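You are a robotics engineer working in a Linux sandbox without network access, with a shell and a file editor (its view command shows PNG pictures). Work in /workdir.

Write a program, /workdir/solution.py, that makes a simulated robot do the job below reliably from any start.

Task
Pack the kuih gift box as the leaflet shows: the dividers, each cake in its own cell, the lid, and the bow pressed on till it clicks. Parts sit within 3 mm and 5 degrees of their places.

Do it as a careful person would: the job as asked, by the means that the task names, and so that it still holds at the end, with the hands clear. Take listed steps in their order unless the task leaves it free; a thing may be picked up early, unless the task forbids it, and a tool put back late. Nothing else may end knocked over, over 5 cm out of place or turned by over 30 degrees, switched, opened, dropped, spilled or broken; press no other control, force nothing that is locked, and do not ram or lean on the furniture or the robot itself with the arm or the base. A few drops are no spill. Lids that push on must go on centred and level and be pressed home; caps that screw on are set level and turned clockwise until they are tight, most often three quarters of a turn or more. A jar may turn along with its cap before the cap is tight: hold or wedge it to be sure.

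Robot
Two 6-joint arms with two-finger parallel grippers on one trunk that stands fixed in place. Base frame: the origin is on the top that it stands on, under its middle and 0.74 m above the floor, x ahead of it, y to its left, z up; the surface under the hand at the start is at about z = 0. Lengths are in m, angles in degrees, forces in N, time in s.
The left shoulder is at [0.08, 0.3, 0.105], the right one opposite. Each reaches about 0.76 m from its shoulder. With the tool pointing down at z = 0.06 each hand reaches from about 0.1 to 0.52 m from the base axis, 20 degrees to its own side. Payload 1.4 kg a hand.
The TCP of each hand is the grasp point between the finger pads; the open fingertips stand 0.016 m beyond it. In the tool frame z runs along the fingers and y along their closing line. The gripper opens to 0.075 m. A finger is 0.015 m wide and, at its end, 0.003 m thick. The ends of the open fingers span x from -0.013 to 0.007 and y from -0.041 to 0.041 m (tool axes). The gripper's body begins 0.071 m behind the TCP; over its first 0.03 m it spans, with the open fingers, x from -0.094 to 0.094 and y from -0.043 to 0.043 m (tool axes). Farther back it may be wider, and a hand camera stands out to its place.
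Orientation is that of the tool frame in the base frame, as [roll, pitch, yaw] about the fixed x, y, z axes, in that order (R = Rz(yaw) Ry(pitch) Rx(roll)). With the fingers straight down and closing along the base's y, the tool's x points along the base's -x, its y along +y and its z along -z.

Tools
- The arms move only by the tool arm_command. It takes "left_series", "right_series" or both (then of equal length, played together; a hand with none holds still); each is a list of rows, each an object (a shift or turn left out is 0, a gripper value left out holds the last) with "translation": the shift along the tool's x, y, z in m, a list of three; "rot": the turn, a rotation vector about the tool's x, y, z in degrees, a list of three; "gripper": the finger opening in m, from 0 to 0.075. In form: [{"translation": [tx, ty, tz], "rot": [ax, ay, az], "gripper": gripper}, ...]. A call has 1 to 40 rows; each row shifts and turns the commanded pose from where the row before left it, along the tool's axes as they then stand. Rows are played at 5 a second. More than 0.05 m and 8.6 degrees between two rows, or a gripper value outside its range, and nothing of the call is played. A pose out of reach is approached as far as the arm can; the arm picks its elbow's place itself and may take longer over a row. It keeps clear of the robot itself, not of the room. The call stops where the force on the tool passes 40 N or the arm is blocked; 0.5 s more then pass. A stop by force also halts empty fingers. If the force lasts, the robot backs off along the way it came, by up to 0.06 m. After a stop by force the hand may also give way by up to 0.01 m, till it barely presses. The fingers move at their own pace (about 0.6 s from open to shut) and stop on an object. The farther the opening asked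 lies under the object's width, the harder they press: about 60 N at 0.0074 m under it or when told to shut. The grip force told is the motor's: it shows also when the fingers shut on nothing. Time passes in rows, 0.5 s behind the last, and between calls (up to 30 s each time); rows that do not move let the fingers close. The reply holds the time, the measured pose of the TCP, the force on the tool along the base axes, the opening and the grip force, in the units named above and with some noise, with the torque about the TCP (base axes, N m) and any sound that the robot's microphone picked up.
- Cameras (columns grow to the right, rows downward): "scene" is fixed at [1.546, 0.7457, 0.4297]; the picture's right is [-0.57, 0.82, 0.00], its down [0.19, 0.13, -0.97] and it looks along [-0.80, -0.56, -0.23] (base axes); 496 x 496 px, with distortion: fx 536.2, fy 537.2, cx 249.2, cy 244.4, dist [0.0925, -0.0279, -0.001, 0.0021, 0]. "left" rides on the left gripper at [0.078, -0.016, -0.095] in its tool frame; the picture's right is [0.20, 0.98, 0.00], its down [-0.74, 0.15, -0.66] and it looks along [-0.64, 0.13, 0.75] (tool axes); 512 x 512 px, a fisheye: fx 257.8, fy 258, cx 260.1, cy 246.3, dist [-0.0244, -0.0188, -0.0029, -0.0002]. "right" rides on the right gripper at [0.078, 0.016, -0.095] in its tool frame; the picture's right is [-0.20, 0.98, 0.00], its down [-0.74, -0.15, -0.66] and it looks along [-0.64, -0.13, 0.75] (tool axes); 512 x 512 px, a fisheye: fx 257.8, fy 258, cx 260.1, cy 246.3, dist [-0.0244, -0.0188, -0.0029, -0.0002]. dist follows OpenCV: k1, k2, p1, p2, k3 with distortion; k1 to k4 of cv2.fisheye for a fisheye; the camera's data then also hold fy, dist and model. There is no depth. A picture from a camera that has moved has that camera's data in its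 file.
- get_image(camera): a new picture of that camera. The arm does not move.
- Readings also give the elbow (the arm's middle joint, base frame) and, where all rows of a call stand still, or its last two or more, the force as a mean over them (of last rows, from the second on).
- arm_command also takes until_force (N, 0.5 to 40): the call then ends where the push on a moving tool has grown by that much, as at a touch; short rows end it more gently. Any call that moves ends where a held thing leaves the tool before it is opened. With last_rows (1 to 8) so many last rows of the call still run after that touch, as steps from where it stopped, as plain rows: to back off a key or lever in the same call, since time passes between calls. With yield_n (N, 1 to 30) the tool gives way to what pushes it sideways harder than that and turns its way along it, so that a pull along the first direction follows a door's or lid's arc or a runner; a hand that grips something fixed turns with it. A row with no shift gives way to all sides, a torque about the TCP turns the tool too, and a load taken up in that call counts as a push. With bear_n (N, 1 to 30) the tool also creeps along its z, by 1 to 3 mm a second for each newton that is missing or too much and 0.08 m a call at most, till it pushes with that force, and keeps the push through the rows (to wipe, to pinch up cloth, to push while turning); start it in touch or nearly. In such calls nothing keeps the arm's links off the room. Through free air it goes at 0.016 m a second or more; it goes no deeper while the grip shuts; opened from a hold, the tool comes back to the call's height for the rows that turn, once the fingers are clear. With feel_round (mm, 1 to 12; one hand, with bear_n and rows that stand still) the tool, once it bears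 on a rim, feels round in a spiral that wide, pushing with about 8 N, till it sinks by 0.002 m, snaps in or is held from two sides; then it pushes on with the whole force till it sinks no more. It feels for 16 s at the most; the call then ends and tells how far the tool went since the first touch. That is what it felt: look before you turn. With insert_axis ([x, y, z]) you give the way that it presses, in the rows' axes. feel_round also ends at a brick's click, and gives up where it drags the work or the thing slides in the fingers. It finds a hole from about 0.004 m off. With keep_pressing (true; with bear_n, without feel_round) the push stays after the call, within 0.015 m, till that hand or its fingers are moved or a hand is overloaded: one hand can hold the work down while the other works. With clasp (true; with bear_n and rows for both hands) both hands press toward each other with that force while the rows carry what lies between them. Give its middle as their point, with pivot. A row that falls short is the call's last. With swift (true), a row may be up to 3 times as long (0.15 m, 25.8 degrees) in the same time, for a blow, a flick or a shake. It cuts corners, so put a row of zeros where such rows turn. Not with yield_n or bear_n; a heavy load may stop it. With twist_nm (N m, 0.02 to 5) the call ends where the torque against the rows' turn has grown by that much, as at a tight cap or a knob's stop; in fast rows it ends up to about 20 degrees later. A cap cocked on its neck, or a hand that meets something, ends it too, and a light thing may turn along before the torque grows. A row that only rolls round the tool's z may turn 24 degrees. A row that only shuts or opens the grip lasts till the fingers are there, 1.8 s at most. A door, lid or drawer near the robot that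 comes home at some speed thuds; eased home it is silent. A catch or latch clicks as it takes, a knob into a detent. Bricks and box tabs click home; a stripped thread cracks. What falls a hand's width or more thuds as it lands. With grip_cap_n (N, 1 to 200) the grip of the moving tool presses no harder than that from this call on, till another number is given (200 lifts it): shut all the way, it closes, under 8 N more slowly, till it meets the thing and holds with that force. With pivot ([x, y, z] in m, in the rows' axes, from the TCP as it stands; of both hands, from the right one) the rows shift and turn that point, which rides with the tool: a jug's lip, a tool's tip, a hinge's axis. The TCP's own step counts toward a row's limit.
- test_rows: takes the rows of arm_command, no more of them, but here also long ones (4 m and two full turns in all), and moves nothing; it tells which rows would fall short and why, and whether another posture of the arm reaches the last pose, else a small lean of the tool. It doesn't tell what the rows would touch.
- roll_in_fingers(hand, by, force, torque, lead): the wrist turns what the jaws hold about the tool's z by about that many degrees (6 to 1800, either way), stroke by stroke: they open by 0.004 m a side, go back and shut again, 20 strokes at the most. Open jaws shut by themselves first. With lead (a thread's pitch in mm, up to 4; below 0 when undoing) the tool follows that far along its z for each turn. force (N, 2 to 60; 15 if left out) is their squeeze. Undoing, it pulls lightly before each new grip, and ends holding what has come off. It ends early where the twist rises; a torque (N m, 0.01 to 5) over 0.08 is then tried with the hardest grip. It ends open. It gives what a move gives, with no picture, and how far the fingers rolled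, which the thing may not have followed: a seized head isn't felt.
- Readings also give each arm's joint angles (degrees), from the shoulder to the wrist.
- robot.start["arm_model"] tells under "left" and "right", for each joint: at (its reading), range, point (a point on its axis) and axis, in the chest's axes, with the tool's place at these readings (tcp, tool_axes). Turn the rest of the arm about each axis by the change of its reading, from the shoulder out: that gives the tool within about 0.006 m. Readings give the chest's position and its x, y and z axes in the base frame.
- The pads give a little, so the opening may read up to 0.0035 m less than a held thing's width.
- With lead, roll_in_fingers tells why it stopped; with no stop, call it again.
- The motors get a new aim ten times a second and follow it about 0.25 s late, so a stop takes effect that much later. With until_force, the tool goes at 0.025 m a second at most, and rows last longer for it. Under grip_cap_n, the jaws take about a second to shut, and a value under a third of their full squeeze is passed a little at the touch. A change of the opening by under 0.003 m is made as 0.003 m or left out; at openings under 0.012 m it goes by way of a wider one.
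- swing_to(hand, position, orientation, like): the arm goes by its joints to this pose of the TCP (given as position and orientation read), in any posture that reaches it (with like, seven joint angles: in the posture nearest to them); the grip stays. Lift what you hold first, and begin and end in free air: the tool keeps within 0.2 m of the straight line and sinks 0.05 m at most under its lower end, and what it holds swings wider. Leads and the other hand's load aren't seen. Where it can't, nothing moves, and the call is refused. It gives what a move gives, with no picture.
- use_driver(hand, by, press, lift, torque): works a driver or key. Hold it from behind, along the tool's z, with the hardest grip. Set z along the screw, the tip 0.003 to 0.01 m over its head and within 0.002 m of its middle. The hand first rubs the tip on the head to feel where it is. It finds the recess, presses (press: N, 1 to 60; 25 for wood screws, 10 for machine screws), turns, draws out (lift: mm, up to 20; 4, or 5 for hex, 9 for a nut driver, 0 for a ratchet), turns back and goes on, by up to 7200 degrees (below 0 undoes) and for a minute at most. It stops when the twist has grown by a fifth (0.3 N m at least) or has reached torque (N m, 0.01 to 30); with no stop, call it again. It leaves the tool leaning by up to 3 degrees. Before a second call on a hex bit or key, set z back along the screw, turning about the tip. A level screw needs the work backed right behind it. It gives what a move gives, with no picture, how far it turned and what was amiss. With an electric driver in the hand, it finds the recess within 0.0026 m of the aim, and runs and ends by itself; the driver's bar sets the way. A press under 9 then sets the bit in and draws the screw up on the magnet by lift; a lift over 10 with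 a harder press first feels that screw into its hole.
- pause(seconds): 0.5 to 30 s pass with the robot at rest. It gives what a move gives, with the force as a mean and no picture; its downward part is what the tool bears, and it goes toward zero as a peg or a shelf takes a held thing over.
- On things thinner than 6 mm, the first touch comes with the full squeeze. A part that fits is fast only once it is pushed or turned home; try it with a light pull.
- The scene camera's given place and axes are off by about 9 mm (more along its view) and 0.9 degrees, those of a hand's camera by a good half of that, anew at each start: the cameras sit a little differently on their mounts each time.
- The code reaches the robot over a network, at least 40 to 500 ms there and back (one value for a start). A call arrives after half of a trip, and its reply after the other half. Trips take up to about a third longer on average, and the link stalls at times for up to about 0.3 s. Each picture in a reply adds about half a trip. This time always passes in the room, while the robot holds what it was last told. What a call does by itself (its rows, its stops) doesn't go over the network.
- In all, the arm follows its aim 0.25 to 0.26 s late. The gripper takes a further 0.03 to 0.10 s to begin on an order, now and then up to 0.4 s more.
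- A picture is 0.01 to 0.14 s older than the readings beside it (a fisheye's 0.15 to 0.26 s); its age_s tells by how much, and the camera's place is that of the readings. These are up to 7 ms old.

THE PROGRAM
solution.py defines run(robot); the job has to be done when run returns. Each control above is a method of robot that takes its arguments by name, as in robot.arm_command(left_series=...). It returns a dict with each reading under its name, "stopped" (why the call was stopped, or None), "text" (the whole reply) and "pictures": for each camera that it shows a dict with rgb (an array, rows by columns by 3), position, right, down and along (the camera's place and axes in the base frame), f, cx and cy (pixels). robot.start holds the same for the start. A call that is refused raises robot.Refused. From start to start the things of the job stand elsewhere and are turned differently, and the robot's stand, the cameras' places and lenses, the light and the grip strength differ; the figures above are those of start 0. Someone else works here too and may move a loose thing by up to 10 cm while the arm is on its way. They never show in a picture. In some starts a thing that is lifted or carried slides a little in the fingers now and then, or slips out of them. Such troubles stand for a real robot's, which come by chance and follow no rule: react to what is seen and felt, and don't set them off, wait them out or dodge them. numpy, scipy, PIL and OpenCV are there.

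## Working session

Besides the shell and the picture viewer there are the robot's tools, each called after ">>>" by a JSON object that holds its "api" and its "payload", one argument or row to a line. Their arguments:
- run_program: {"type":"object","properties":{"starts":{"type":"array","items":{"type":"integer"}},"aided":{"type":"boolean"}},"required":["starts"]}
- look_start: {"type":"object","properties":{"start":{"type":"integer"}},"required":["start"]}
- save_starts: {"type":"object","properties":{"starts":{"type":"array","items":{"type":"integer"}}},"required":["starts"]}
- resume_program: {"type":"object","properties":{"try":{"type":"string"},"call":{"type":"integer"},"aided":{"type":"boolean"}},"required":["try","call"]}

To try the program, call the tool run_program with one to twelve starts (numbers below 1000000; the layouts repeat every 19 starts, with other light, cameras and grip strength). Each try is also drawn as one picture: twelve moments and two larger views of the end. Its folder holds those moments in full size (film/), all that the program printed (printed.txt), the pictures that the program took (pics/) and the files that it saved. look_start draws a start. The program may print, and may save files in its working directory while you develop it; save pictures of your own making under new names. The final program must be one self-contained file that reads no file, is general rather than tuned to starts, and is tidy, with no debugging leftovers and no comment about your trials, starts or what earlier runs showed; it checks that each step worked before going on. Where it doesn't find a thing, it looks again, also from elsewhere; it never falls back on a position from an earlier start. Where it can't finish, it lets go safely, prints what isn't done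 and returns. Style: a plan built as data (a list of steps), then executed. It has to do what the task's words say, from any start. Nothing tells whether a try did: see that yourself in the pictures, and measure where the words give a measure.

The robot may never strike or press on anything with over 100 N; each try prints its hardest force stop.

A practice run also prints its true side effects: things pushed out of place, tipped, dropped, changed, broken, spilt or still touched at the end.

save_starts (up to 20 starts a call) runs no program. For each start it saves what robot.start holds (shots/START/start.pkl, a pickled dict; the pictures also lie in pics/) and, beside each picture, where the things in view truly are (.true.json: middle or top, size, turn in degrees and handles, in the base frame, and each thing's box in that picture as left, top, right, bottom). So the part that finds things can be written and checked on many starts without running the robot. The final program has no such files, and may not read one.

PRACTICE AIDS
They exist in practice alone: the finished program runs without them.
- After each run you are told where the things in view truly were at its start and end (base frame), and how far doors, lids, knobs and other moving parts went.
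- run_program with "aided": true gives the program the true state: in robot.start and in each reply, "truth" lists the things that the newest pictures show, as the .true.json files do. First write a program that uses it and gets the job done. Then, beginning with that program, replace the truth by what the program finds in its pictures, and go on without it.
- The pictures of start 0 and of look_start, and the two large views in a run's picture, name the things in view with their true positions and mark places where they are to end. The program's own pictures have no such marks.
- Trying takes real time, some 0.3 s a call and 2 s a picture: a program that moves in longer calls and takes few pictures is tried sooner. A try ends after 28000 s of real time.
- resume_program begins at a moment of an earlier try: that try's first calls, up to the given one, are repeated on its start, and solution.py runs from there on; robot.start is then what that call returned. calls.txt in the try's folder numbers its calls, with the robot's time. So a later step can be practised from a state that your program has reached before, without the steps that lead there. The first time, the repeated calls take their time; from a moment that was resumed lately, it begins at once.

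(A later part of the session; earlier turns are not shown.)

```bash
cd /workdir/dev; wc -l src/*.py; cat src/a_geometry.py src/b_things.py
```

```text
   197 src/a_geometry.py
   180 src/b_things.py
   278 src/c_seeing.py
   159 src/d_belief.py
    96 src/e_eye.py
   140 src/f_arm.py
   204 src/g_world.py
   155 src/h_moves.py
   352 src/i_ways.py
   356 src/j_work.py
    44 src/k_plan.py
  2161 total
import contextlib
import functools
import itertools
from dataclasses import dataclass

import cv2
import numpy as np
from scipy.sparse import csr_matrix
from scipy.sparse.csgraph import dijkstra
from scipy.spatial import ConvexHull, cKDTree
from scipy.spatial.transform import Rotation

DEBUG = False
MM = 0.001
DEG = np.pi / 180


# ---------------------------------------------------------------- rigid motions

def frame(p=(0, 0, 0), R=np.eye(3)):
    """The 4 x 4 pose with origin p and axes R; either may be a stack."""
    p, R = np.asarray(p, float), np.asarray(R, float)
    T = np.zeros(np.broadcast_shapes(p.shape[:-1], R.shape[:-2]) + (4, 4))
    T[..., :3, :3], T[..., :3, 3], T[..., 3, 3] = R, p, 1
    return T


def about(axis, angle):
    """The turn about the x, y or z axis (0, 1, 2), as a pose."""
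    angle = np.asarray(angle, float)
    T, i, j = np.zeros(angle.shape + (4, 4)), (axis + 1) % 3, (axis + 2) % 3
    T[..., axis, axis] = T[..., 3, 3] = 1
    T[..., i, i] = T[..., j, j] = np.cos(angle)
    T[..., j, i], T[..., i, j] = np.sin(angle), -np.sin(angle)
    return T


def shift(x=0., y=0., z=0.):
    return frame(np.stack(np.broadcast_arrays(x, y, z), -1))


def flat(x, y, yaw=0., z=0.):
    return shift(x, y, z) @ about(2, yaw)


def yaw_of(T):
    return np.arctan2(T[..., 1, 0], T[..., 0, 0])


def inv(T):
    R = np.swapaxes(T[..., :3, :3], -1, -2)
    return frame(-(R @ T[..., :3, 3:])[..., 0], R)


def apply(T, points):
    """Points (n x 3) carried by a pose, or by each of a stack of poses."""
    return np.asarray(points) @ np.swapaxes(T[..., :3, :3], -1, -2) + T[..., None, :3, 3]


def twist(x):
    """The pose for six numbers: a shift and a rotation vector."""
    x = np.array(x, float)
    return frame(x[..., :3], Rotation.from_rotvec(x[..., 3:]).as_matrix())


def untwist(T):
    return np.concatenate([T[..., :3, 3], Rotation.from_matrix(T[..., :3, :3]).as_rotvec()], -1)


def apart(a, b):
    """The distance and the angle between two poses."""
    step = untwist(inv(a) @ b)
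    return np.array([norm(step[:3]), norm(step[3:])])


def adjoint(T):
    """Carries a small twist from a pose's own axes to its parent's."""
    R, A = T[:3, :3], np.zeros((6, 6))
    A[:3, :3], A[3:, 3:], A[:3, 3:] = R, R, np.cross(T[:3, 3], R.T).T
    return A


def norm(v):
    return np.linalg.norm(v, axis=-1)


def unit(v):
    return v / (norm(v)[..., None] + 1e-12)


def wrap(angle, period=2 * np.pi):
    return (angle + period / 2) % period - period / 2


def spread(*values):
    """Six standard deviations, given in mm and degrees."""
    return np.array(values) * np.repeat([MM, DEG], 3)


def covariance(sigma):
    """From standard deviations, or from a matrix whose columns are independent ways to be off."""
    return sigma @ sigma.T if sigma.ndim == 2 else np.diag(sigma ** 2)


# ---------------------------------------------------------------- shapes

class Shape:
    """A union of convex solids, each given as (stuff, corners in mm[, whether its outline is used])."""

    def __init__(self, solids):
        self.solids = solids
        self.stuff = np.array([STUFF.index(solid[0]) for solid in solids])
        self.corners = [np.array(solid[1], float) * MM for solid in solids]
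        planes, edges, owners = [], [], []
        for k, (solid, V) in enumerate(zip(solids, self.corners)):
            hull = ConvexHull(V)
            planes.append(np.unique(hull.equations.round(6) + 0., axis=0))
            for i, (triangle, neighbours) in enumerate(zip(hull.simplices, hull.neighbors)):
                for corner, j in enumerate(neighbours):
                    a, b = hull.equations[[i, j], :3]
                    if j > i and a @ b < .9999:
                        edges.append([*V[np.delete(triangle, corner)], a, b])
                        owners.append(k)
        self.planes = np.array([np.resize(p, (max(map(len, planes)), 4)) for p in planes])
        self.edges, self.owners = np.array(edges), np.array(owners)
        self.traced = np.array([len(solid) < 3 or solid[2] for solid in solids])
        every = np.concatenate(self.corners)
        self.low, self.high = every.min(0), every.max(0)
        self.middle, self.radius = (self.low + self.high) / 2, norm(self.high - self.low) / 2

    def hit(self, eye, rays):
        """How far along each ray the shape begins (inf if it is missed), and the stuff met there."""
        far, stuff = np.full(len(rays), np.inf), np.zeros(len(rays), int)
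        near = norm(np.cross(self.middle - eye, unit(rays))) < self.radius
        if near.any():
            slope = np.tensordot(rays[near], self.planes[..., :3], (1, 2))
            t = -(self.planes @ np.r_[eye, 1]) / np.where(slope == 0, 1e-12, slope)
            enter, leave = np.where(slope < 0, t, 0).max(-1), np.where(slope >= 0, t, np.inf).min(-1)
            enter = np.where((enter < leave) & (enter > 0), enter, np.inf)
            far[near], stuff[near] = enter.min(1), self.stuff[enter.argmin(1)]
        return far, stuff

    def gap(self, pose, balls):
        """The least room between the shape and each set of balls (x, y, z, radius), never overstated."""
        local = (balls[..., :3] - pose[:3, 3]) @ pose[:3, :3]
        far = norm(np.maximum(abs(local - self.middle) - (self.high - self.low) / 2, 0))
        near = far < balls[..., 3] + .03
        if near.any():
            sides = (np.tensordot(local[near], self.planes[..., :3], (1, 2)) + self.planes[..., 3]).max(-1).min(-1)
            far[near] = np.where(far[near] > 0, np.maximum(far[near], sides), sides)
        return (far - balls[..., 3]).min(-1)

    def squeezed(self, axis, scale):
        """The shape as it is when it has given way along an axis."""
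        squeeze = np.eye(3) + (scale - 1) * np.outer(axis, axis)
        return Shape([(stuff, np.array(corners) @ squeeze, *rest) for stuff, corners, *rest in self.solids])

    def balls(self):
        """Small balls strung along the shape's edges."""
        points = np.concatenate([np.linspace(a, b, int(norm(b - a) / .015) + 2) for a, b in self.edges[:, :2]])
        points = points[np.unique((points / .008).round(), axis=0, return_index=True)[1]]
        return np.insert(points, 3, MM, 1)


def carry(T, balls):
    centres = apply(T, balls[:, :3])
    return np.concatenate([centres, np.broadcast_to(balls[:, 3:], centres.shape[:-1] + (1,))], -1)


def between(start, end, parts):
    """Poses at these parts of the straight way from one pose to another."""
    parts = np.asarray(parts, float)[:, None]
    turn = twist(parts * untwist(frame(R=end[:3, :3] @ start[:3, :3].T)))[:, :3, :3]
    return frame(start[:3, 3] + parts * (end - start)[:3, 3], turn @ start[:3, :3])


def brick(xs, ys, zs):
    return list(itertools.product(xs, ys, zs))


def lathe(profile, sides=16):
    """Corners of a round solid with this (radius, height) profile."""
    angles = np.arange(sides) * 2 * np.pi / sides
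    grow = 2 / (1 + np.cos(np.pi / sides))
    return [(grow * r * np.cos(a), grow * r * np.sin(a), z) for r, z in profile for a in angles]


def slab(half, corner, zs):
    """Corners of a square layer with cut corners."""
    return [(sx * x, sy * y, z) for sx, sy, z in brick((1, -1), (1, -1), zs)
            for x, y in ((half, half - corner), (half - corner, half))]


def fourfold(solids):
    return [(stuff, apply(about(2, k * np.pi / 2), corners), *rest)
            for k in range(4) for stuff, corners, *rest in solids]
# Colours as they look where the table has the first of them.
COLOUR = dict(table=(185, 150, 140), far=(170, 168, 152), hand=(55, 52, 50), card=(50, 47, 44), floor=(58, 55, 52),
              rib=(140, 122, 75), wood=(100, 70, 36), lemon=(165, 122, 38), white=(175, 168, 152),
              gold=(175, 130, 45), steel=(130, 122, 115), leaf=(58, 98, 35), pink=(205, 100, 135),
              yellow=(160, 115, 30), blue=(78, 98, 158), green=(74, 135, 48), red=(160, 40, 28),
              rice=(125, 122, 102), shade=(60, 55, 45), ribbon=(32, 100, 55), paper=(205, 203, 190), print=(95, 92, 82))
STUFF = list(COLOUR)

PITCH = 61 * MM            # from cell to cell of the box
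FLOOR = 6 * MM             # top of the box's floor
RIM = 38 * MM
LENGTH = 179 * MM          # of a divider
HEIGHT = 22 * MM
LID_SEAT = 26 * MM         # the lid's lower edge when it is on
LID_TOP = 16 * MM
STUD_FOOT = 17.6 * MM      # where the bow rests, over the lid's lower edge


def box_shape():
    wall = [(x, side * y, z) for side in (1, -1) for z in (3, 37.5) for x, y in ((90, 90), (92.6, 91), (91.8, 91.8))]
    ribs = [('rib', [(x, slot + side * y, z) for x in (85.2, 90)
                     for y, z in ((2.1, 6), (5, 6), (2.1, 24.8), (4.4, 29.8), (5, 29.8))])
            for slot in (-30.5, 30.5) for side in (1, -1)]
    return Shape([('floor', brick((-90, 90), (-90, 90), (0, 6)), False)] + fourfold([('card', wall)] + ribs))


def divider_shape(stuff):
    return Shape([(stuff, [(side * x, y, z) for side in (1, -1) for y in (-1.5, 1.5)
                           for x, z in ((87, 0), (89.5, 2.3), (89.5, 20.5), (88, 22))])])


SLOTS = [(tint + ' divider', shift(0, y * MM, 6 * MM))
         for tint, y in (('yellow', -48), ('yellow', -16), ('white', 16), ('white', 48))]


def rack_shape(load=()):
    """The rack's plate and its pairs of blocks, with a load of dividers: (kind, pose)."""
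    blocks = [('wood', brick((x - 10, x + 10), (y - 6.8, y + 6.8), (6, 13)), False)
              for x in (-62, 62) for y in (-48, -16, 16, 48)]
    dividers = [(SHAPES[kind].solids[0][0], apply(pose, SHAPES[kind].corners[0]) / MM) for kind, pose in load]
    return Shape([('wood', brick((-75.5, 75.5), (-59.5, 59.5), (0, 6)))] + blocks + dividers)


def cake_shape(*layers):
    return Shape([(stuff, slab(16, 2.1, zs)) for stuff, zs in layers])


def on_leaflet(u, v, out=0):
    """The point u mm from the leaflet's left edge and v mm up from its foot; x points out of its face."""
    return out - .485 * v, u - 214, .875 * v


STEP_PICTURES = [[(u + 102.5 * (k % 4), v - 88 * (k // 4)) for u, v in ((46, 249), (98, 237), (77, 191), (24, 207))]
                 for k in range(7)]
PICTURES = STEP_PICTURES + [[(90, 87), (158, 72), (133, 12), (66, 32)], [(283, 12), (352, 12), (352, 81), (283, 81)]]


def leaflet_shape():
    board = [on_leaflet(*corner) for corner in brick((0, 428), (0, 303), (-3, 0))]
    return Shape([('paper', board)] + [('print', [on_leaflet(u, v, out) for u, v in picture for out in (0, .3)])
                                       for picture in PICTURES])


# A finger from its tip back: tool z, x of its back edge, and y of its inner and outer faces (mm).
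FINGER = [(14, -1, .2, 2.7), (8, -10, .2, 3.8), (0, -17, .2, 5.3), (-9, -25.6, .8, 6.7), (-16, -31.7, 1.2, 8.7),
          (-28, -43, 2, 13.8), (-40, -52, 2.5, 18.7), (-49, -58, 2.5, 22.5), (-72, -75, 2.5, 24)]
FRONT = 7                  # tool x of the fingers' front faces (mm)


@functools.lru_cache(64)
def hand_shape(opening):
    """The gripper at an opening given in mm."""
    fingers = [('hand', [(x, side * (opening / 2 + y), z) for z, back, inner, outer in FINGER[i:i + 2]
                         for x, y in ((FRONT, 0), (FRONT, outer), (back, inner), (back, inner + 1))], i < 7)
               for side in (1, -1) for i in range(len(FINGER) - 1)]
    return Shape(fingers + [('hand', brick((-90, 8), (-70, 70), (-112, -64)), False),
                            ('hand', brick((-70, -7), (-32, 32), (-220, -112)), False)])


@functools.lru_cache(64)
def hand_balls(opening, camera_y):
    """Balls (x, y, z, radius) that fill the gripper and its camera at an opening given in mm."""
    table, balls = np.array(FINGER, float)[::-1], []
    for z in (13, 8, 2, -5, -13, -23, -36, -52):
        back, outer = (np.interp(z, table[:, 0], table[:, column]) for column in (1, 3))
        for x, r in ((FRONT - outer / 2, outer / 2), ((FRONT + back) / 2, outer / 3), (back + 2, 2)):
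            balls += [(x, side * (opening / 2 + r), z, r) for side in (1, -1)]
    balls += [(x, y, -88, 24) for x in (-68, -44, -20) for y in (-35, 0, 35)]
    balls += [(-44, 0, -125, 36), (-44, 0, -166, 42), (-80, 0, -166, 32)]
    balls += [(78, camera_y, -95, 16), (88, camera_y, -107, 16), (52, camera_y, -112, 11), (26, camera_y / 2, -122, 11), (4, 0, -128, 14)]
    return np.array(balls) * MM


SHAPES = {
    'box': box_shape(),
    'yellow divider': divider_shape('lemon'),
    'white divider': divider_shape('white'),
    'rack': rack_shape(),
    'leaflet': leaflet_shape(),
    'tray': Shape([('leaf', brick((-102, 102), (-102, 102), (0, 3.3)))] + fourfold(
        [('steel', [(x, side * (x - 2), z) for side in (1, -1) for x, z in ((102, 0), (102, 4), (109, 11), (112, 10))])])),
    'pink cake': cake_shape(('pink', (0, 28))),
    'yellow cake': cake_shape(('yellow', (0, 28))),
    'blue cake': cake_shape(('blue', (0, 10)), ('rice', (10, 16)), ('blue', (16, 28))),
    'green cake': cake_shape(('rice', (0, 16)), ('green', (16, 28))),
    'red cake': Shape([('red', lathe([(15.9, 0), (17.5, 8), (16.7, 15), (13.4, 21), (5, 26)]))]),
    'lid': Shape(fourfold([('gold', [(x, side * x, z) for x in (87.6, 91.6) for side in (1, -1) for z in (16, 16.3)])])
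                 + [('gold', lathe([(14.2, 16), (14.2, 17.6)])), ('gold', lathe([(7.8, 17.6), (7.8, 31.3), (6.8, 32.3)]))]),
    'bow': Shape([('ribbon', lathe([(12.3, 0), (12.3, 17.2)])),
                  ('ribbon', lathe([(18, 17.2), (22.7, 22), (22.6, 27), (17, 32), (8, 36.8)]))]),
}

# The turn after which a thing looks the same again, where that is not a quarter turn.
PERIODS = {'yellow divider': 180, 'white divider': 180, 'rack': 180, 'leaflet': 360, 'red cake': 15, 'bow': 15}

# In its cell a cake's sides are in the shade, and its top is what shows.
TOPS = {tint + ' cake': Shape([(tint, slab(16, 2.1, (27.5, 28))), ('shade', slab(16, 2.1, (0, 27.5)), False)])
        for tint in ('pink', 'yellow', 'blue', 'green')}

# What an arm has to keep clear of, where that is more than the eye makes out.
BULKS = {
    'lid': Shape([('gold', brick((-97, 97), (-97, 97), (0, 16))), ('gold', lathe([(8, 16), (8, 32)], 8))]),
    'leaflet': Shape([('paper', [on_leaflet(u, v, 2) for u in (-4, 432) for v in (0, 307)] + brick([-195], (-216, 216), [0])),
                      ('far', brick((-400, -245), (-1500, 1500), (0, 1500)))]),
    'red cake': Shape([('red', lathe([(17.5, 0), (17.5, 26)], 8))]),
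    'bow': Shape([('ribbon', lathe([(12.3, 0), (22.7, 20), (22.7, 30), (8, 37)], 8))]),
}
BULKS = SHAPES | BULKS
TRUNK = Shape([('hand', np.add(lathe([(50, 0), (50, 120)], 8), (30, 20, 0))),
               ('hand', np.add(lathe([(50, 120), (60, 900)], 8), (30, 20, 0)))]
              + [('hand', brick((0, 120), (y - 60, y + 60), (0, 90))) for y in (-300, 300)])


def square(half, z, count=4):
    """Points spread along the sides of a square."""
    side = [(half, y, z) for y in np.linspace(-half, half, 2 * count + 1)[1::2]]
    return np.concatenate([apply(about(2, k * np.pi / 2), side) for k in range(4)])


def ring(radius, z, count=12):
    return lathe([(radius, z)], count)


def cake_look(tint):
    return 0, [(tint, True, ring(7, 22, 6)), (tint, False, ring(36, 14))]


def divider_look(tint):
    along = np.linspace(-70, 70, 8)
    return 180, [(tint, True, [(0, 0, 14)]), (tint, True, brick(along, [0], [14])),
                 (tint, False, brick(along, (-25, 25), [14])), (tint, False, brick((-115, 115), [0], [14]))]


# How each kind is first spotted: the turn after which it repeats (0: no turn is tried), and rows of
# (tint, whether these points have it, points in mm). The first row holds for any turn.
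LOOKS = {
    'box': (0, [('dark', True, ring(75, 25)), ('dark', False, ring(145, 19, 24))]),
    'tray': (90, [('green', True, ring(40, 4) + ring(90, 4)), ('green', True, square(90, 4, 6)),
                  ('green', False, square(125, 8, 6))]),
    'full rack': (360, [('yellow', True, ring(30, 10)), ('yellow', True, brick((-50, -25, 0, 25, 50), (-48, -16), [20])),
                        ('pale', True, brick((-70, -35, 0, 35, 70), (16, 48), [22])),
                        ('table', True, brick((-115, 115), (-48, 0, 48), [10]) + brick((-50, 0, 50), (-90, 90), [8]))]),
    'rack': (360, [('yellow', True, ring(30, 6)), ('yellow', True, brick((-65, -25, 25, 65), (-50, 50), [6])),
                   ('table', True, brick((-105, 105), (-48, 0, 48), [0]) + brick((-50, 0, 50), (-88, 88), [0]))]),
    'lid': (90, [('yellow', True, ring(3, 24, 4)), ('gilt', True, square(91, 16, 8)), ('gilt', False, square(55, 16))]),
    'leaflet': (360, [('paper', True, [(-5, 0, 25)]), ('table', True, [(25, y, 0) for y in range(-200, 201, 50)]),
                      ('paper', False, [on_leaflet(*np.mean(picture, 0)) for picture in PICTURES]),
                      ('paper', True, [on_leaflet(*np.mean(picture, 0) + (du, 0)) for picture in PICTURES
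                                       for du in (-50, 50)])]),
    'bow': (0, [('ribbon', True, ring(10, 25, 6)), ('ribbon', False, ring(42, 20))]),
    'green cake': (0, [('green', True, ring(7, 28, 6)), ('pale', True, brick([17], (-8, 0, 8), (5, 9, 13))),
                       ('bright', True, ring(7, 28, 6))]),
    **{tint + ' cake': cake_look(tint) for tint in ('pink', 'yellow', 'blue', 'red')},
    'yellow divider': divider_look('yellow'),
    'white divider': divider_look('pale'),
}
# The tint of each stuff, and the share of its pixels that usually shows it.
TINT_OF = dict(card=('dark', .7), lemon=('yellow', .9), white=('pale', .55), gold=('gilt', .55), leaf=('green', .7),
               pink=('pink', .55), yellow=('yellow', .95), blue=('blue', .9), green=('green', .9), rice=('pale', .7),
               red=('red', .85), ribbon=('ribbon', .8), paper=('pale', .95), wood=('yellow', .9))
```

```bash
cd /workdir/dev; cat src/j_work.py src/k_plan.py
```

```text
# ---------------------------------------------------------------- the work

TRIES = 7
RUN_UP = 6.1 * MM       # gentle fingers shut 3 mm at a time: from this far off they come to rest 3 mm into a soft thing
SET_DOWN = spread(1.5, 1.5, 1.5, 1, 1, 2)       # how far a thing may move as the fingers shut on it or let it go
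ON_TABLE = spread(2, 2, .3, .1, .1, 1.5)


def batch(steps):
    """The steps to be done with the box in one place: the dividers, or else all that are left."""
    return [step for step in steps if step.family == 'divider'] or steps


class Packer(Planner):
    """Does the steps of the plan, and checks each."""

    def confirm(self, arm, *things):
        """Makes sure by a picture that these things are there, and about where they were thought to be."""
        expected = [thing.pose for thing in things]
        self.look(arm, *things)
        for thing, pose in zip(things, expected):
            if thing.missed or thing.seen < self.looks - 1:
                raise Setback(f'the {thing.kind} is not seen', thing)
            if thing.parent is not arm.tool and self.astray(thing, pose, .012, 10 * DEG):
                raise Setback(f'the {thing.kind} is not where it was')

    @staticmethod
    def astray(thing, pose, *limits):
        """Whether a thing is farther from a pose than a distance or an angle, in all turns of its symmetry."""
        spin = yaw_of(inv(pose) @ thing.pose)
        spin -= wrap(spin, thing.period) * (thing.period > 45 * DEG)
        return (apart(pose @ about(2, spin), thing.pose) > limits).any()

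    def shift_tool(self, arm, *goals, stride=.01):
        if arm.line(*goals, stride=stride):
            raise Setback('the hand was stopped')

    def lower(self, arm, *goals, within=6 * MM, stride=.004):
        """Lowers a held part slowly, and makes sure that it has not come to rest on something."""
        self.shift_tool(arm, *goals, stride=stride)
        if (arm.pose - goals[-1])[2, 3] > within:
            raise Setback(f'the {arm.held.kind} is caught on its way down')

    def back_off(self, arm):
        """Lifts the tool clear: straight up, or backward too where the reach runs out."""
        upward = raised(arm.pose, .05)
        if arm.strain(arm.joints_for(upward)) < .6:
            self.shift_tool(arm, upward)
        else:
            self.shift_tool(arm, *[raised(arm.pose, *lift) for lift in PICK_LIFTS[1:]], stride=.008)

    def clear(self, arm):
        """Backs off if the tool is down among the things."""
        if arm.pose[2, 3] < .07 + .025 * (self.lid.parent is self.box):
            self.back_off(arm)

    @staticmethod
    def grips(arm, hold):
        """Whether the shut fingers have a thing of the right width between them."""
        if hold.shut:
            return arm.opening < hold.width + 4 * MM and (arm.opening > hold.shut + MM or arm.squeeze > 2)
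        return .35 * hold.width < arm.opening < hold.width + 4 * MM and arm.squeeze > 5

    def seize(self, arm, thing, grasp):
        """Brings the open fingers round a thing, looking on the way, and shuts them."""
        hold, gape = HOLDS[thing.kind], self.gape(thing)
        self.go(self.use(arm), arm.joints_for(raised(thing.pose @ grasp, *PICK_LIFTS[-1])), grip=gape)
        self.confirm(arm, thing)
        self.shift_tool(arm, raised(thing.pose @ grasp, *PICK_LIFTS[1]))
        self.confirm(arm, thing)
        arm.settle(thing.pose @ grasp, MM * (1 + arm.strain(arm.q)))
        if hold.shut:
            arm.grip(hold.width + RUN_UP)
        arm.grip(hold.shut, hold.force)
        if not self.grips(arm, hold):
            arm.grip(gape)
            raise Setback(f'the grip on the {thing.kind} is amiss', thing)
        arm.held, thing.taken_at = thing, arm.pose
        squared = untwist(inv(arm.pose) @ thing.pose @ grasp) * [1, 0, 1, 0, 1, 0]
        thing.put(arm.tool, arm.pose @ twist(squared) @ inv(grasp), np.zeros(6))
        self.belief.loosen(thing, .6 * thing.play())

    def release(self, arm, parent, spare=8 * MM):
        thing, arm.held = arm.held, None
        thing.put(parent, thing.pose, SET_DOWN)
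        arm.grip(HOLDS[thing.kind].width + spare)

    def lay_flat(self, thing, doubt, parent=None):
        pose = thing.pose
        thing.put(parent, flat(*pose[:2, 3], yaw_of(pose), self.level(thing.kind, pose)), doubt)

    def slide(self, haul):
        """Takes the box by its wall, and leads it over the table."""
        arm = haul.arm
        self.seize(arm, self.box, haul.grasp)
        self.shift_tool(arm, *raised(haul.poses[1:], 1.5 * MM), haul.poses[-1], stride=.012)
        self.release(arm, None, 14 * MM)
        self.lay_flat(self.box, ON_TABLE)
        self.back_off(arm)
        self.confirm(arm, self.box)

    def tug(self, haul):
        """Takes a divider by its tip, swings the rack with it and draws it along its slot."""
        arm, divider, rack = haul.arm, haul.thing, self.rack
        self.seize(arm, divider, haul.grasp)
        rack.home = rack.pose if rack.home is None else rack.home
        poses = haul.poses @ inv(haul.poses[0]) @ arm.pose
        arm.line(*poses[1:], stride=.006)
        arm.line(arm.pose)
        self.release(arm, None, 14 * MM)
        rack.local = divider.pose @ inv(haul.after[divider])
        self.lay_flat(rack, spread(6, 2, .3, .1, .1, 2))
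        divider.put(rack, rack.pose @ haul.after[divider], IN_RACK * [3, 2, 1, 4, 1, 4])
        self.back_off(arm)
        self.confirm(arm, divider)

    def stroke(self, haul):
        """Draws the lid along with a fingertip that bears lightly on it."""
        arm, lid, grasp = self.use(haul.arm), self.lid, haul.grasp
        self.go(arm, arm.joints_for(raised(lid.pose @ grasp, *PICK_LIFTS[-1])), grip=haul.opening)
        self.confirm(arm, lid)
        self.shift_tool(arm, raised(lid.pose @ grasp, *PICK_LIFTS[1]))
        self.confirm(arm, lid)
        start = lid.pose
        arm.settle(raised(start @ grasp, 6 * MM), MM)
        self.shift_tool(arm, raised(start @ grasp, -10 * MM), stride=.004)
        if abs(arm.pose - start @ grasp)[2, 3] > 4.5 * MM:
            raise Setback('the fingertip has missed the lid', lid)
        touch = arm.pose
        stopped = arm.line(*raised(haul.path[1:] @ inv(haul.path[0]) @ start @ grasp, -10 * MM), stride=.007)
        lid.put(None, frame((arm.pose - touch)[:3, 3] * [1, 1, 0]) @ start, ROUGH / 2)
        if stopped:
            raise Setback('the hand was stopped', lid)
        self.back_off(arm)
        self.inspect(lid)

    def stage(self, steps, hauls=()):
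        """Slides the box to where these steps are in good reach, and out of the way of these hauls."""
        stand = self.stand(steps, hauls)
        if stand:
            drag, turn = stand
            if (apart(drag.path[0], drag.path[-1]) > (.008, 2 * DEG)).any():
                self.slide(drag)
            self.box.relabel(turn)

    def draw_dividers(self, steps):
        """Brings far dividers within reach; the box makes way if need be."""
        self.stage(steps, self.tugs(self.box))
        for _ in range(6):
            hauls = self.tugs()
            if not hauls:
                return
            self.tug(hauls[0])

    def draw_lid(self, steps):
        """Brings a far lid within reach, stroke by stroke; the box makes way if need be."""
        for _ in range(4):
            if self.lid_lack(self.lid.pose) < .02:
                return
            haul, unhindered = self.lid_haul(), self.lid_haul(self.box)
            if unhindered and self.lid_lack(unhindered.path[-1]) < (self.lid_lack(haul.path[-1]) - .015 if haul else np.inf):
                self.stage(steps, [unhindered])
                haul = self.lid_haul()
            if haul is None:
                return
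            self.stroke(haul)

    def bearing(self, way, offset):
        """The tool pose that has the held part at its place, but for an offset in the place's axes."""
        return self.seat(way.thing, way.place) @ offset @ inv(way.thing.local)

    def seat(self, thing, place):
        """A place in the base frame; the bow's goes by the lid as it truly sits."""
        pose = self.box.pose @ place
        return frame(apply(self.lid.pose, [(0, 0, STUD_FOOT)])[0], pose[:3, :3]) if thing is self.bow else pose

    def set_cake(self, way):
        arm = way.arm
        self.shift_tool(arm, self.bearing(way, shift(z=.04)))
        self.confirm(arm, way.thing, self.box)
        self.lower(arm, self.bearing(way, shift(z=.038)), self.bearing(way, shift(z=.004)), stride=.008)
        arm.settle(self.bearing(way, shift(z=MM)), .7 * MM)
        self.release(arm, self.box)
        self.lay_flat(way.thing, ON_TABLE, self.box)

    def slot_divider(self, way):
        """Dips the far end in behind the rim, leads it to the far wall and lowers the near end after it."""
        arm, ahead = way.arm, -np.sign(way.grasp[0, 0])

        def pose(height, along, dip):
            far_end = shift(ahead * LENGTH / 2)
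            return self.bearing(way, shift(ahead * along, 0, height - FLOOR) @ far_end @ about(1, ahead * dip * DEG) @ inv(far_end))

        self.shift_tool(arm, pose(.05, -.009, 2), pose(.036, -.009, 4.5))
        for height in (.033, .032):
            self.confirm(arm, way.thing, self.box)
            arm.settle(pose(height, -.009, 4.5), MM, .12)
        heights = FLOOR + np.arange(0, .011, MM)
        q = arm.joints_for(np.array([pose(height, 0, 0) for height in heights]))
        low = heights[np.argmax(np.r_[self.room(arm, q, .011)[:-1] > MM, True])]
        self.shift_tool(arm, pose(.032, .002, 4.5), stride=.004)
        self.lower(arm, pose(.031, .003, 0), pose(.02, .003, 0))
        self.lower(arm, pose(low - 2 * MM, .002, 0), within=7 * MM)
        self.release(arm, self.box)
        way.thing.put(self.box, self.box.pose @ way.place, IN_SLOTS)

    def press_on(self, way):
        """Lowers the lid or the bow onto its seat, centred and level; the lid is pressed home as it is held."""
        arm, under = way.arm, self.lid if way.thing is self.bow else self.box
        aside = self.dice.uniform(-1, 1, 2) * min(self.setbacks, 2) * .7 * MM
        self.shift_tool(arm, self.bearing(way, shift(z=.024)))
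        for height in (.02, .019):
            self.confirm(arm, way.thing, under)
            arm.settle(self.bearing(way, shift(*aside, height)), .7 * MM, way.thing.shape.radius)
        self.lower(arm, self.bearing(way, shift(*aside, .004)))
        self.clicked = arm.press(15 if way.thing is self.lid else 2) and way.thing is self.bow
        self.release(arm, self.box, 12 * MM)

    def click_bow(self):
        """Presses on the bow's top with the shut fingertips till it clicks."""
        top = lambda: apply(self.bow.pose, [(0, 0, self.bow.shape.high[2])])[0]
        arm, pose = self.poke(top())
        self.go(self.use(arm), arm.joints_for(raised(pose, .03)))
        arm.grip(0, 20)
        self.confirm(arm, self.bow, self.lid)
        pose = frame(top() - (pose @ [.003, 0, .0145, 0])[:3], pose[:3, :3])
        arm.settle(raised(pose, .005))
        self.shift_tool(arm, pose)
        self.clicked = arm.press(37)
        self.back_off(arm)
        self.look(arm, self.bow, self.lid)

    def sits(self, step, within=2.2 * MM):
        """Whether the step's part is seen at its place; before saying no, looks again from elsewhere."""
        thing = self.packed.get(step)
        if thing is None or thing.parent is not self.box:
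            return False
        for again in (False, True):
            if again or thing.seen != self.looks or step.family == 'divider':
                self.inspect(thing)
            if step.family == 'divider':
                ends = apply(inv(self.box.pose @ step.place) @ thing.pose, brick((-.085, .085), [0], [HEIGHT]))
                if (abs(ends[:, 1:] - [0, HEIGHT]) < 3.5 * MM).all():
                    thing.put(self.box, self.box.pose @ step.place, SNUG)
                    return True
            elif not self.astray(thing, self.seat(thing, step.place), within, 3.5 * DEG):
                return True
        return False

    def choose(self, step, ahead):
        """A way to do a step; the lid or the box is first brought within reach where that is needed."""
        way = self.way(step)
        if step.kind == 'lid' and self.lid.parent is None and not (way and way.cost < 1.5):
            self.draw_lid([step])
            way = self.way(step)
        if way is None:
            self.stage(batch([step, *ahead]))
            way = self.way(step)
        if way is None:
            raise Setback(f'there is no way to take the {step.kind} to its place', *self.spares(step))
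        return way

    def bring(self, step, way):
        """Takes a part and brings it to its place."""
        arm, thing = way.arm, way.thing
        if arm.held is None:
            self.seize(arm, thing, way.grasp)
            self.packed[step] = thing
            self.back_off(arm)
            self.confirm(arm, thing)
        self.go(self.use(arm), arm.joints_for(self.bearing(way, shift(z=PUT_LIFTS[-1][0]))))
        self.confirm(arm, thing, self.lid if thing is self.bow else self.box)
        dict(divider=self.slot_divider, cake=self.set_cake, lid=self.press_on, bow=self.press_on)[step.family](way)
        self.back_off(arm)
        self.look(arm, thing, *[self.box] * (not self.covered(self.box)))

    def pack(self, step, ahead):
        """Does a step, unless it is done, and checks it."""
        within = dict(lid=3.5, bow=3.5).get(step.kind, 2.2) * MM
        if not self.sits(step, within):
            self.bring(step, self.choose(step, ahead))
            if not self.sits(step, within):
                raise Setback(f'the {step.kind} does not sit right')
        if step.kind == 'bow' and not self.clicked:
            self.click_bow()
            if not (self.clicked and self.sits(step, within)):
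                raise Setback('the bow has not clicked home')

    def recover(self, doubted):
        """Gets the hands clear after a setback, and looks for what is in doubt."""
        for arm in self.arms:
            thing = arm.held
            if thing:
                arm.send(arm.aim[None].repeat(4, 0))
            if thing is self.box:
                self.release(arm, None, 14 * MM)
                self.lay_flat(thing, ON_TABLE)
            elif thing and not self.grips(arm, HOLDS[thing.kind]):
                arm.held, doubted = None, {thing, *doubted}
                self.lay_flat(thing, ROUGH)
            self.clear(arm)
        for thing in doubted:
            arm = self.holder(thing)
            if arm:
                self.park(arm)
                if self.look(arm, thing):
                    continue
                self.put_back(arm)
            self.inspect(thing)

    def put_back(self, arm):
        """Returns a held part to where it was taken from."""
        thing = arm.held
        self.go(self.use(arm), arm.joints_for(raised(thing.taken_at, *PICK_LIFTS[-1])))
        self.shift_tool(arm, *[raised(thing.taken_at, *lift) for lift in PICK_LIFTS[1::-1]], stride=.004)
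        self.release(arm, None)
        self.lay_flat(thing, 3 * ON_TABLE)
        self.back_off(arm)

    def persist(self, job, *details):
        """Does a job, and takes it up afresh after a setback."""
        doubted = None
        for self.setbacks in range(TRIES):
            try:
                if doubted is not None:
                    self.recover(doubted)
                return job(*details)
            except (Setback, self.robot.Refused) as setback:
                print('Setback:', setback)
                doubted = getattr(setback, 'doubted', ())
        raise Setback('too many setbacks')

    def do(self, plan, k):
        step, ahead = plan[k], plan[k + 1:]
        if step.family in ('divider', 'cake') and step.family != plan[k - 1].family:
            alike = batch(plan[k:])
            self.persist(self.draw_dividers if step.family == 'divider' else self.draw_lid, alike)
            self.persist(self.stage, alike)
        for earlier in plan[:k] * (step.kind == 'lid'):
            if earlier.family == 'cake':
                self.persist(self.pack, earlier, [])
        self.persist(self.pack, step, ahead)

    def let_go(self):
        """Puts back what a hand still holds, and tucks both arms in."""
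        for arm in self.arms:
            try:
                self.persist(self.withdraw, arm)
            except Setback:
                print(f'The {arm.side} arm could not be tucked in.')

    def withdraw(self, arm):
        if arm.held:
            self.put_back(arm)
        self.clear(arm)
        self.park(arm)
# ---------------------------------------------------------------- the plan

@dataclass(eq=False)
class Step:
    """One part of the leaflet: its picture's number, the kind of part and its place in the box's axes."""
    picture: int
    kind: str
    place: np.ndarray

    @property
    def family(self):
        return self.kind.split()[-1]


def in_cell(picture, tint, column, row):
    return Step(picture, tint + ' cake', shift(column * PITCH, row * PITCH, FLOOR))


PLAN = [
    Step(2, 'yellow divider', flat(0, PITCH / 2, 0, FLOOR)),
    Step(2, 'yellow divider', flat(0, -PITCH / 2, 0, FLOOR)),
    Step(3, 'white divider', flat(PITCH / 2, 0, np.pi / 2, FLOOR)),
    Step(3, 'white divider', flat(-PITCH / 2, 0, np.pi / 2, FLOOR)),
    in_cell(4, 'yellow', 1, 1), in_cell(4, 'pink', 0, 1), in_cell(4, 'blue', -1, 1),
    in_cell(5, 'red', 0, 0), in_cell(5, 'green', 1, 0), in_cell(5, 'green', -1, 0),
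    in_cell(6, 'blue', 1, -1), in_cell(6, 'pink', 0, -1), in_cell(6, 'yellow', -1, -1),
    Step(7, 'lid', shift(z=LID_SEAT)),
    Step(8, 'bow', shift(z=LID_SEAT + STUD_FOOT)),
]


def run(robot):
    packer, left = Packer(robot), list(PLAN)
    try:
        packer.rise()
        packer.persist(packer.survey)
        for k in range(len(PLAN)):
            packer.do(PLAN, k)
            left.pop(0)
    except Setback as setback:
        print(f'Gave up: {setback}. Not done:', ', '.join(f'{step.kind} (picture {step.picture})' for step in left))
    packer.let_go()
    if not left:
        print('The box is packed.')
```

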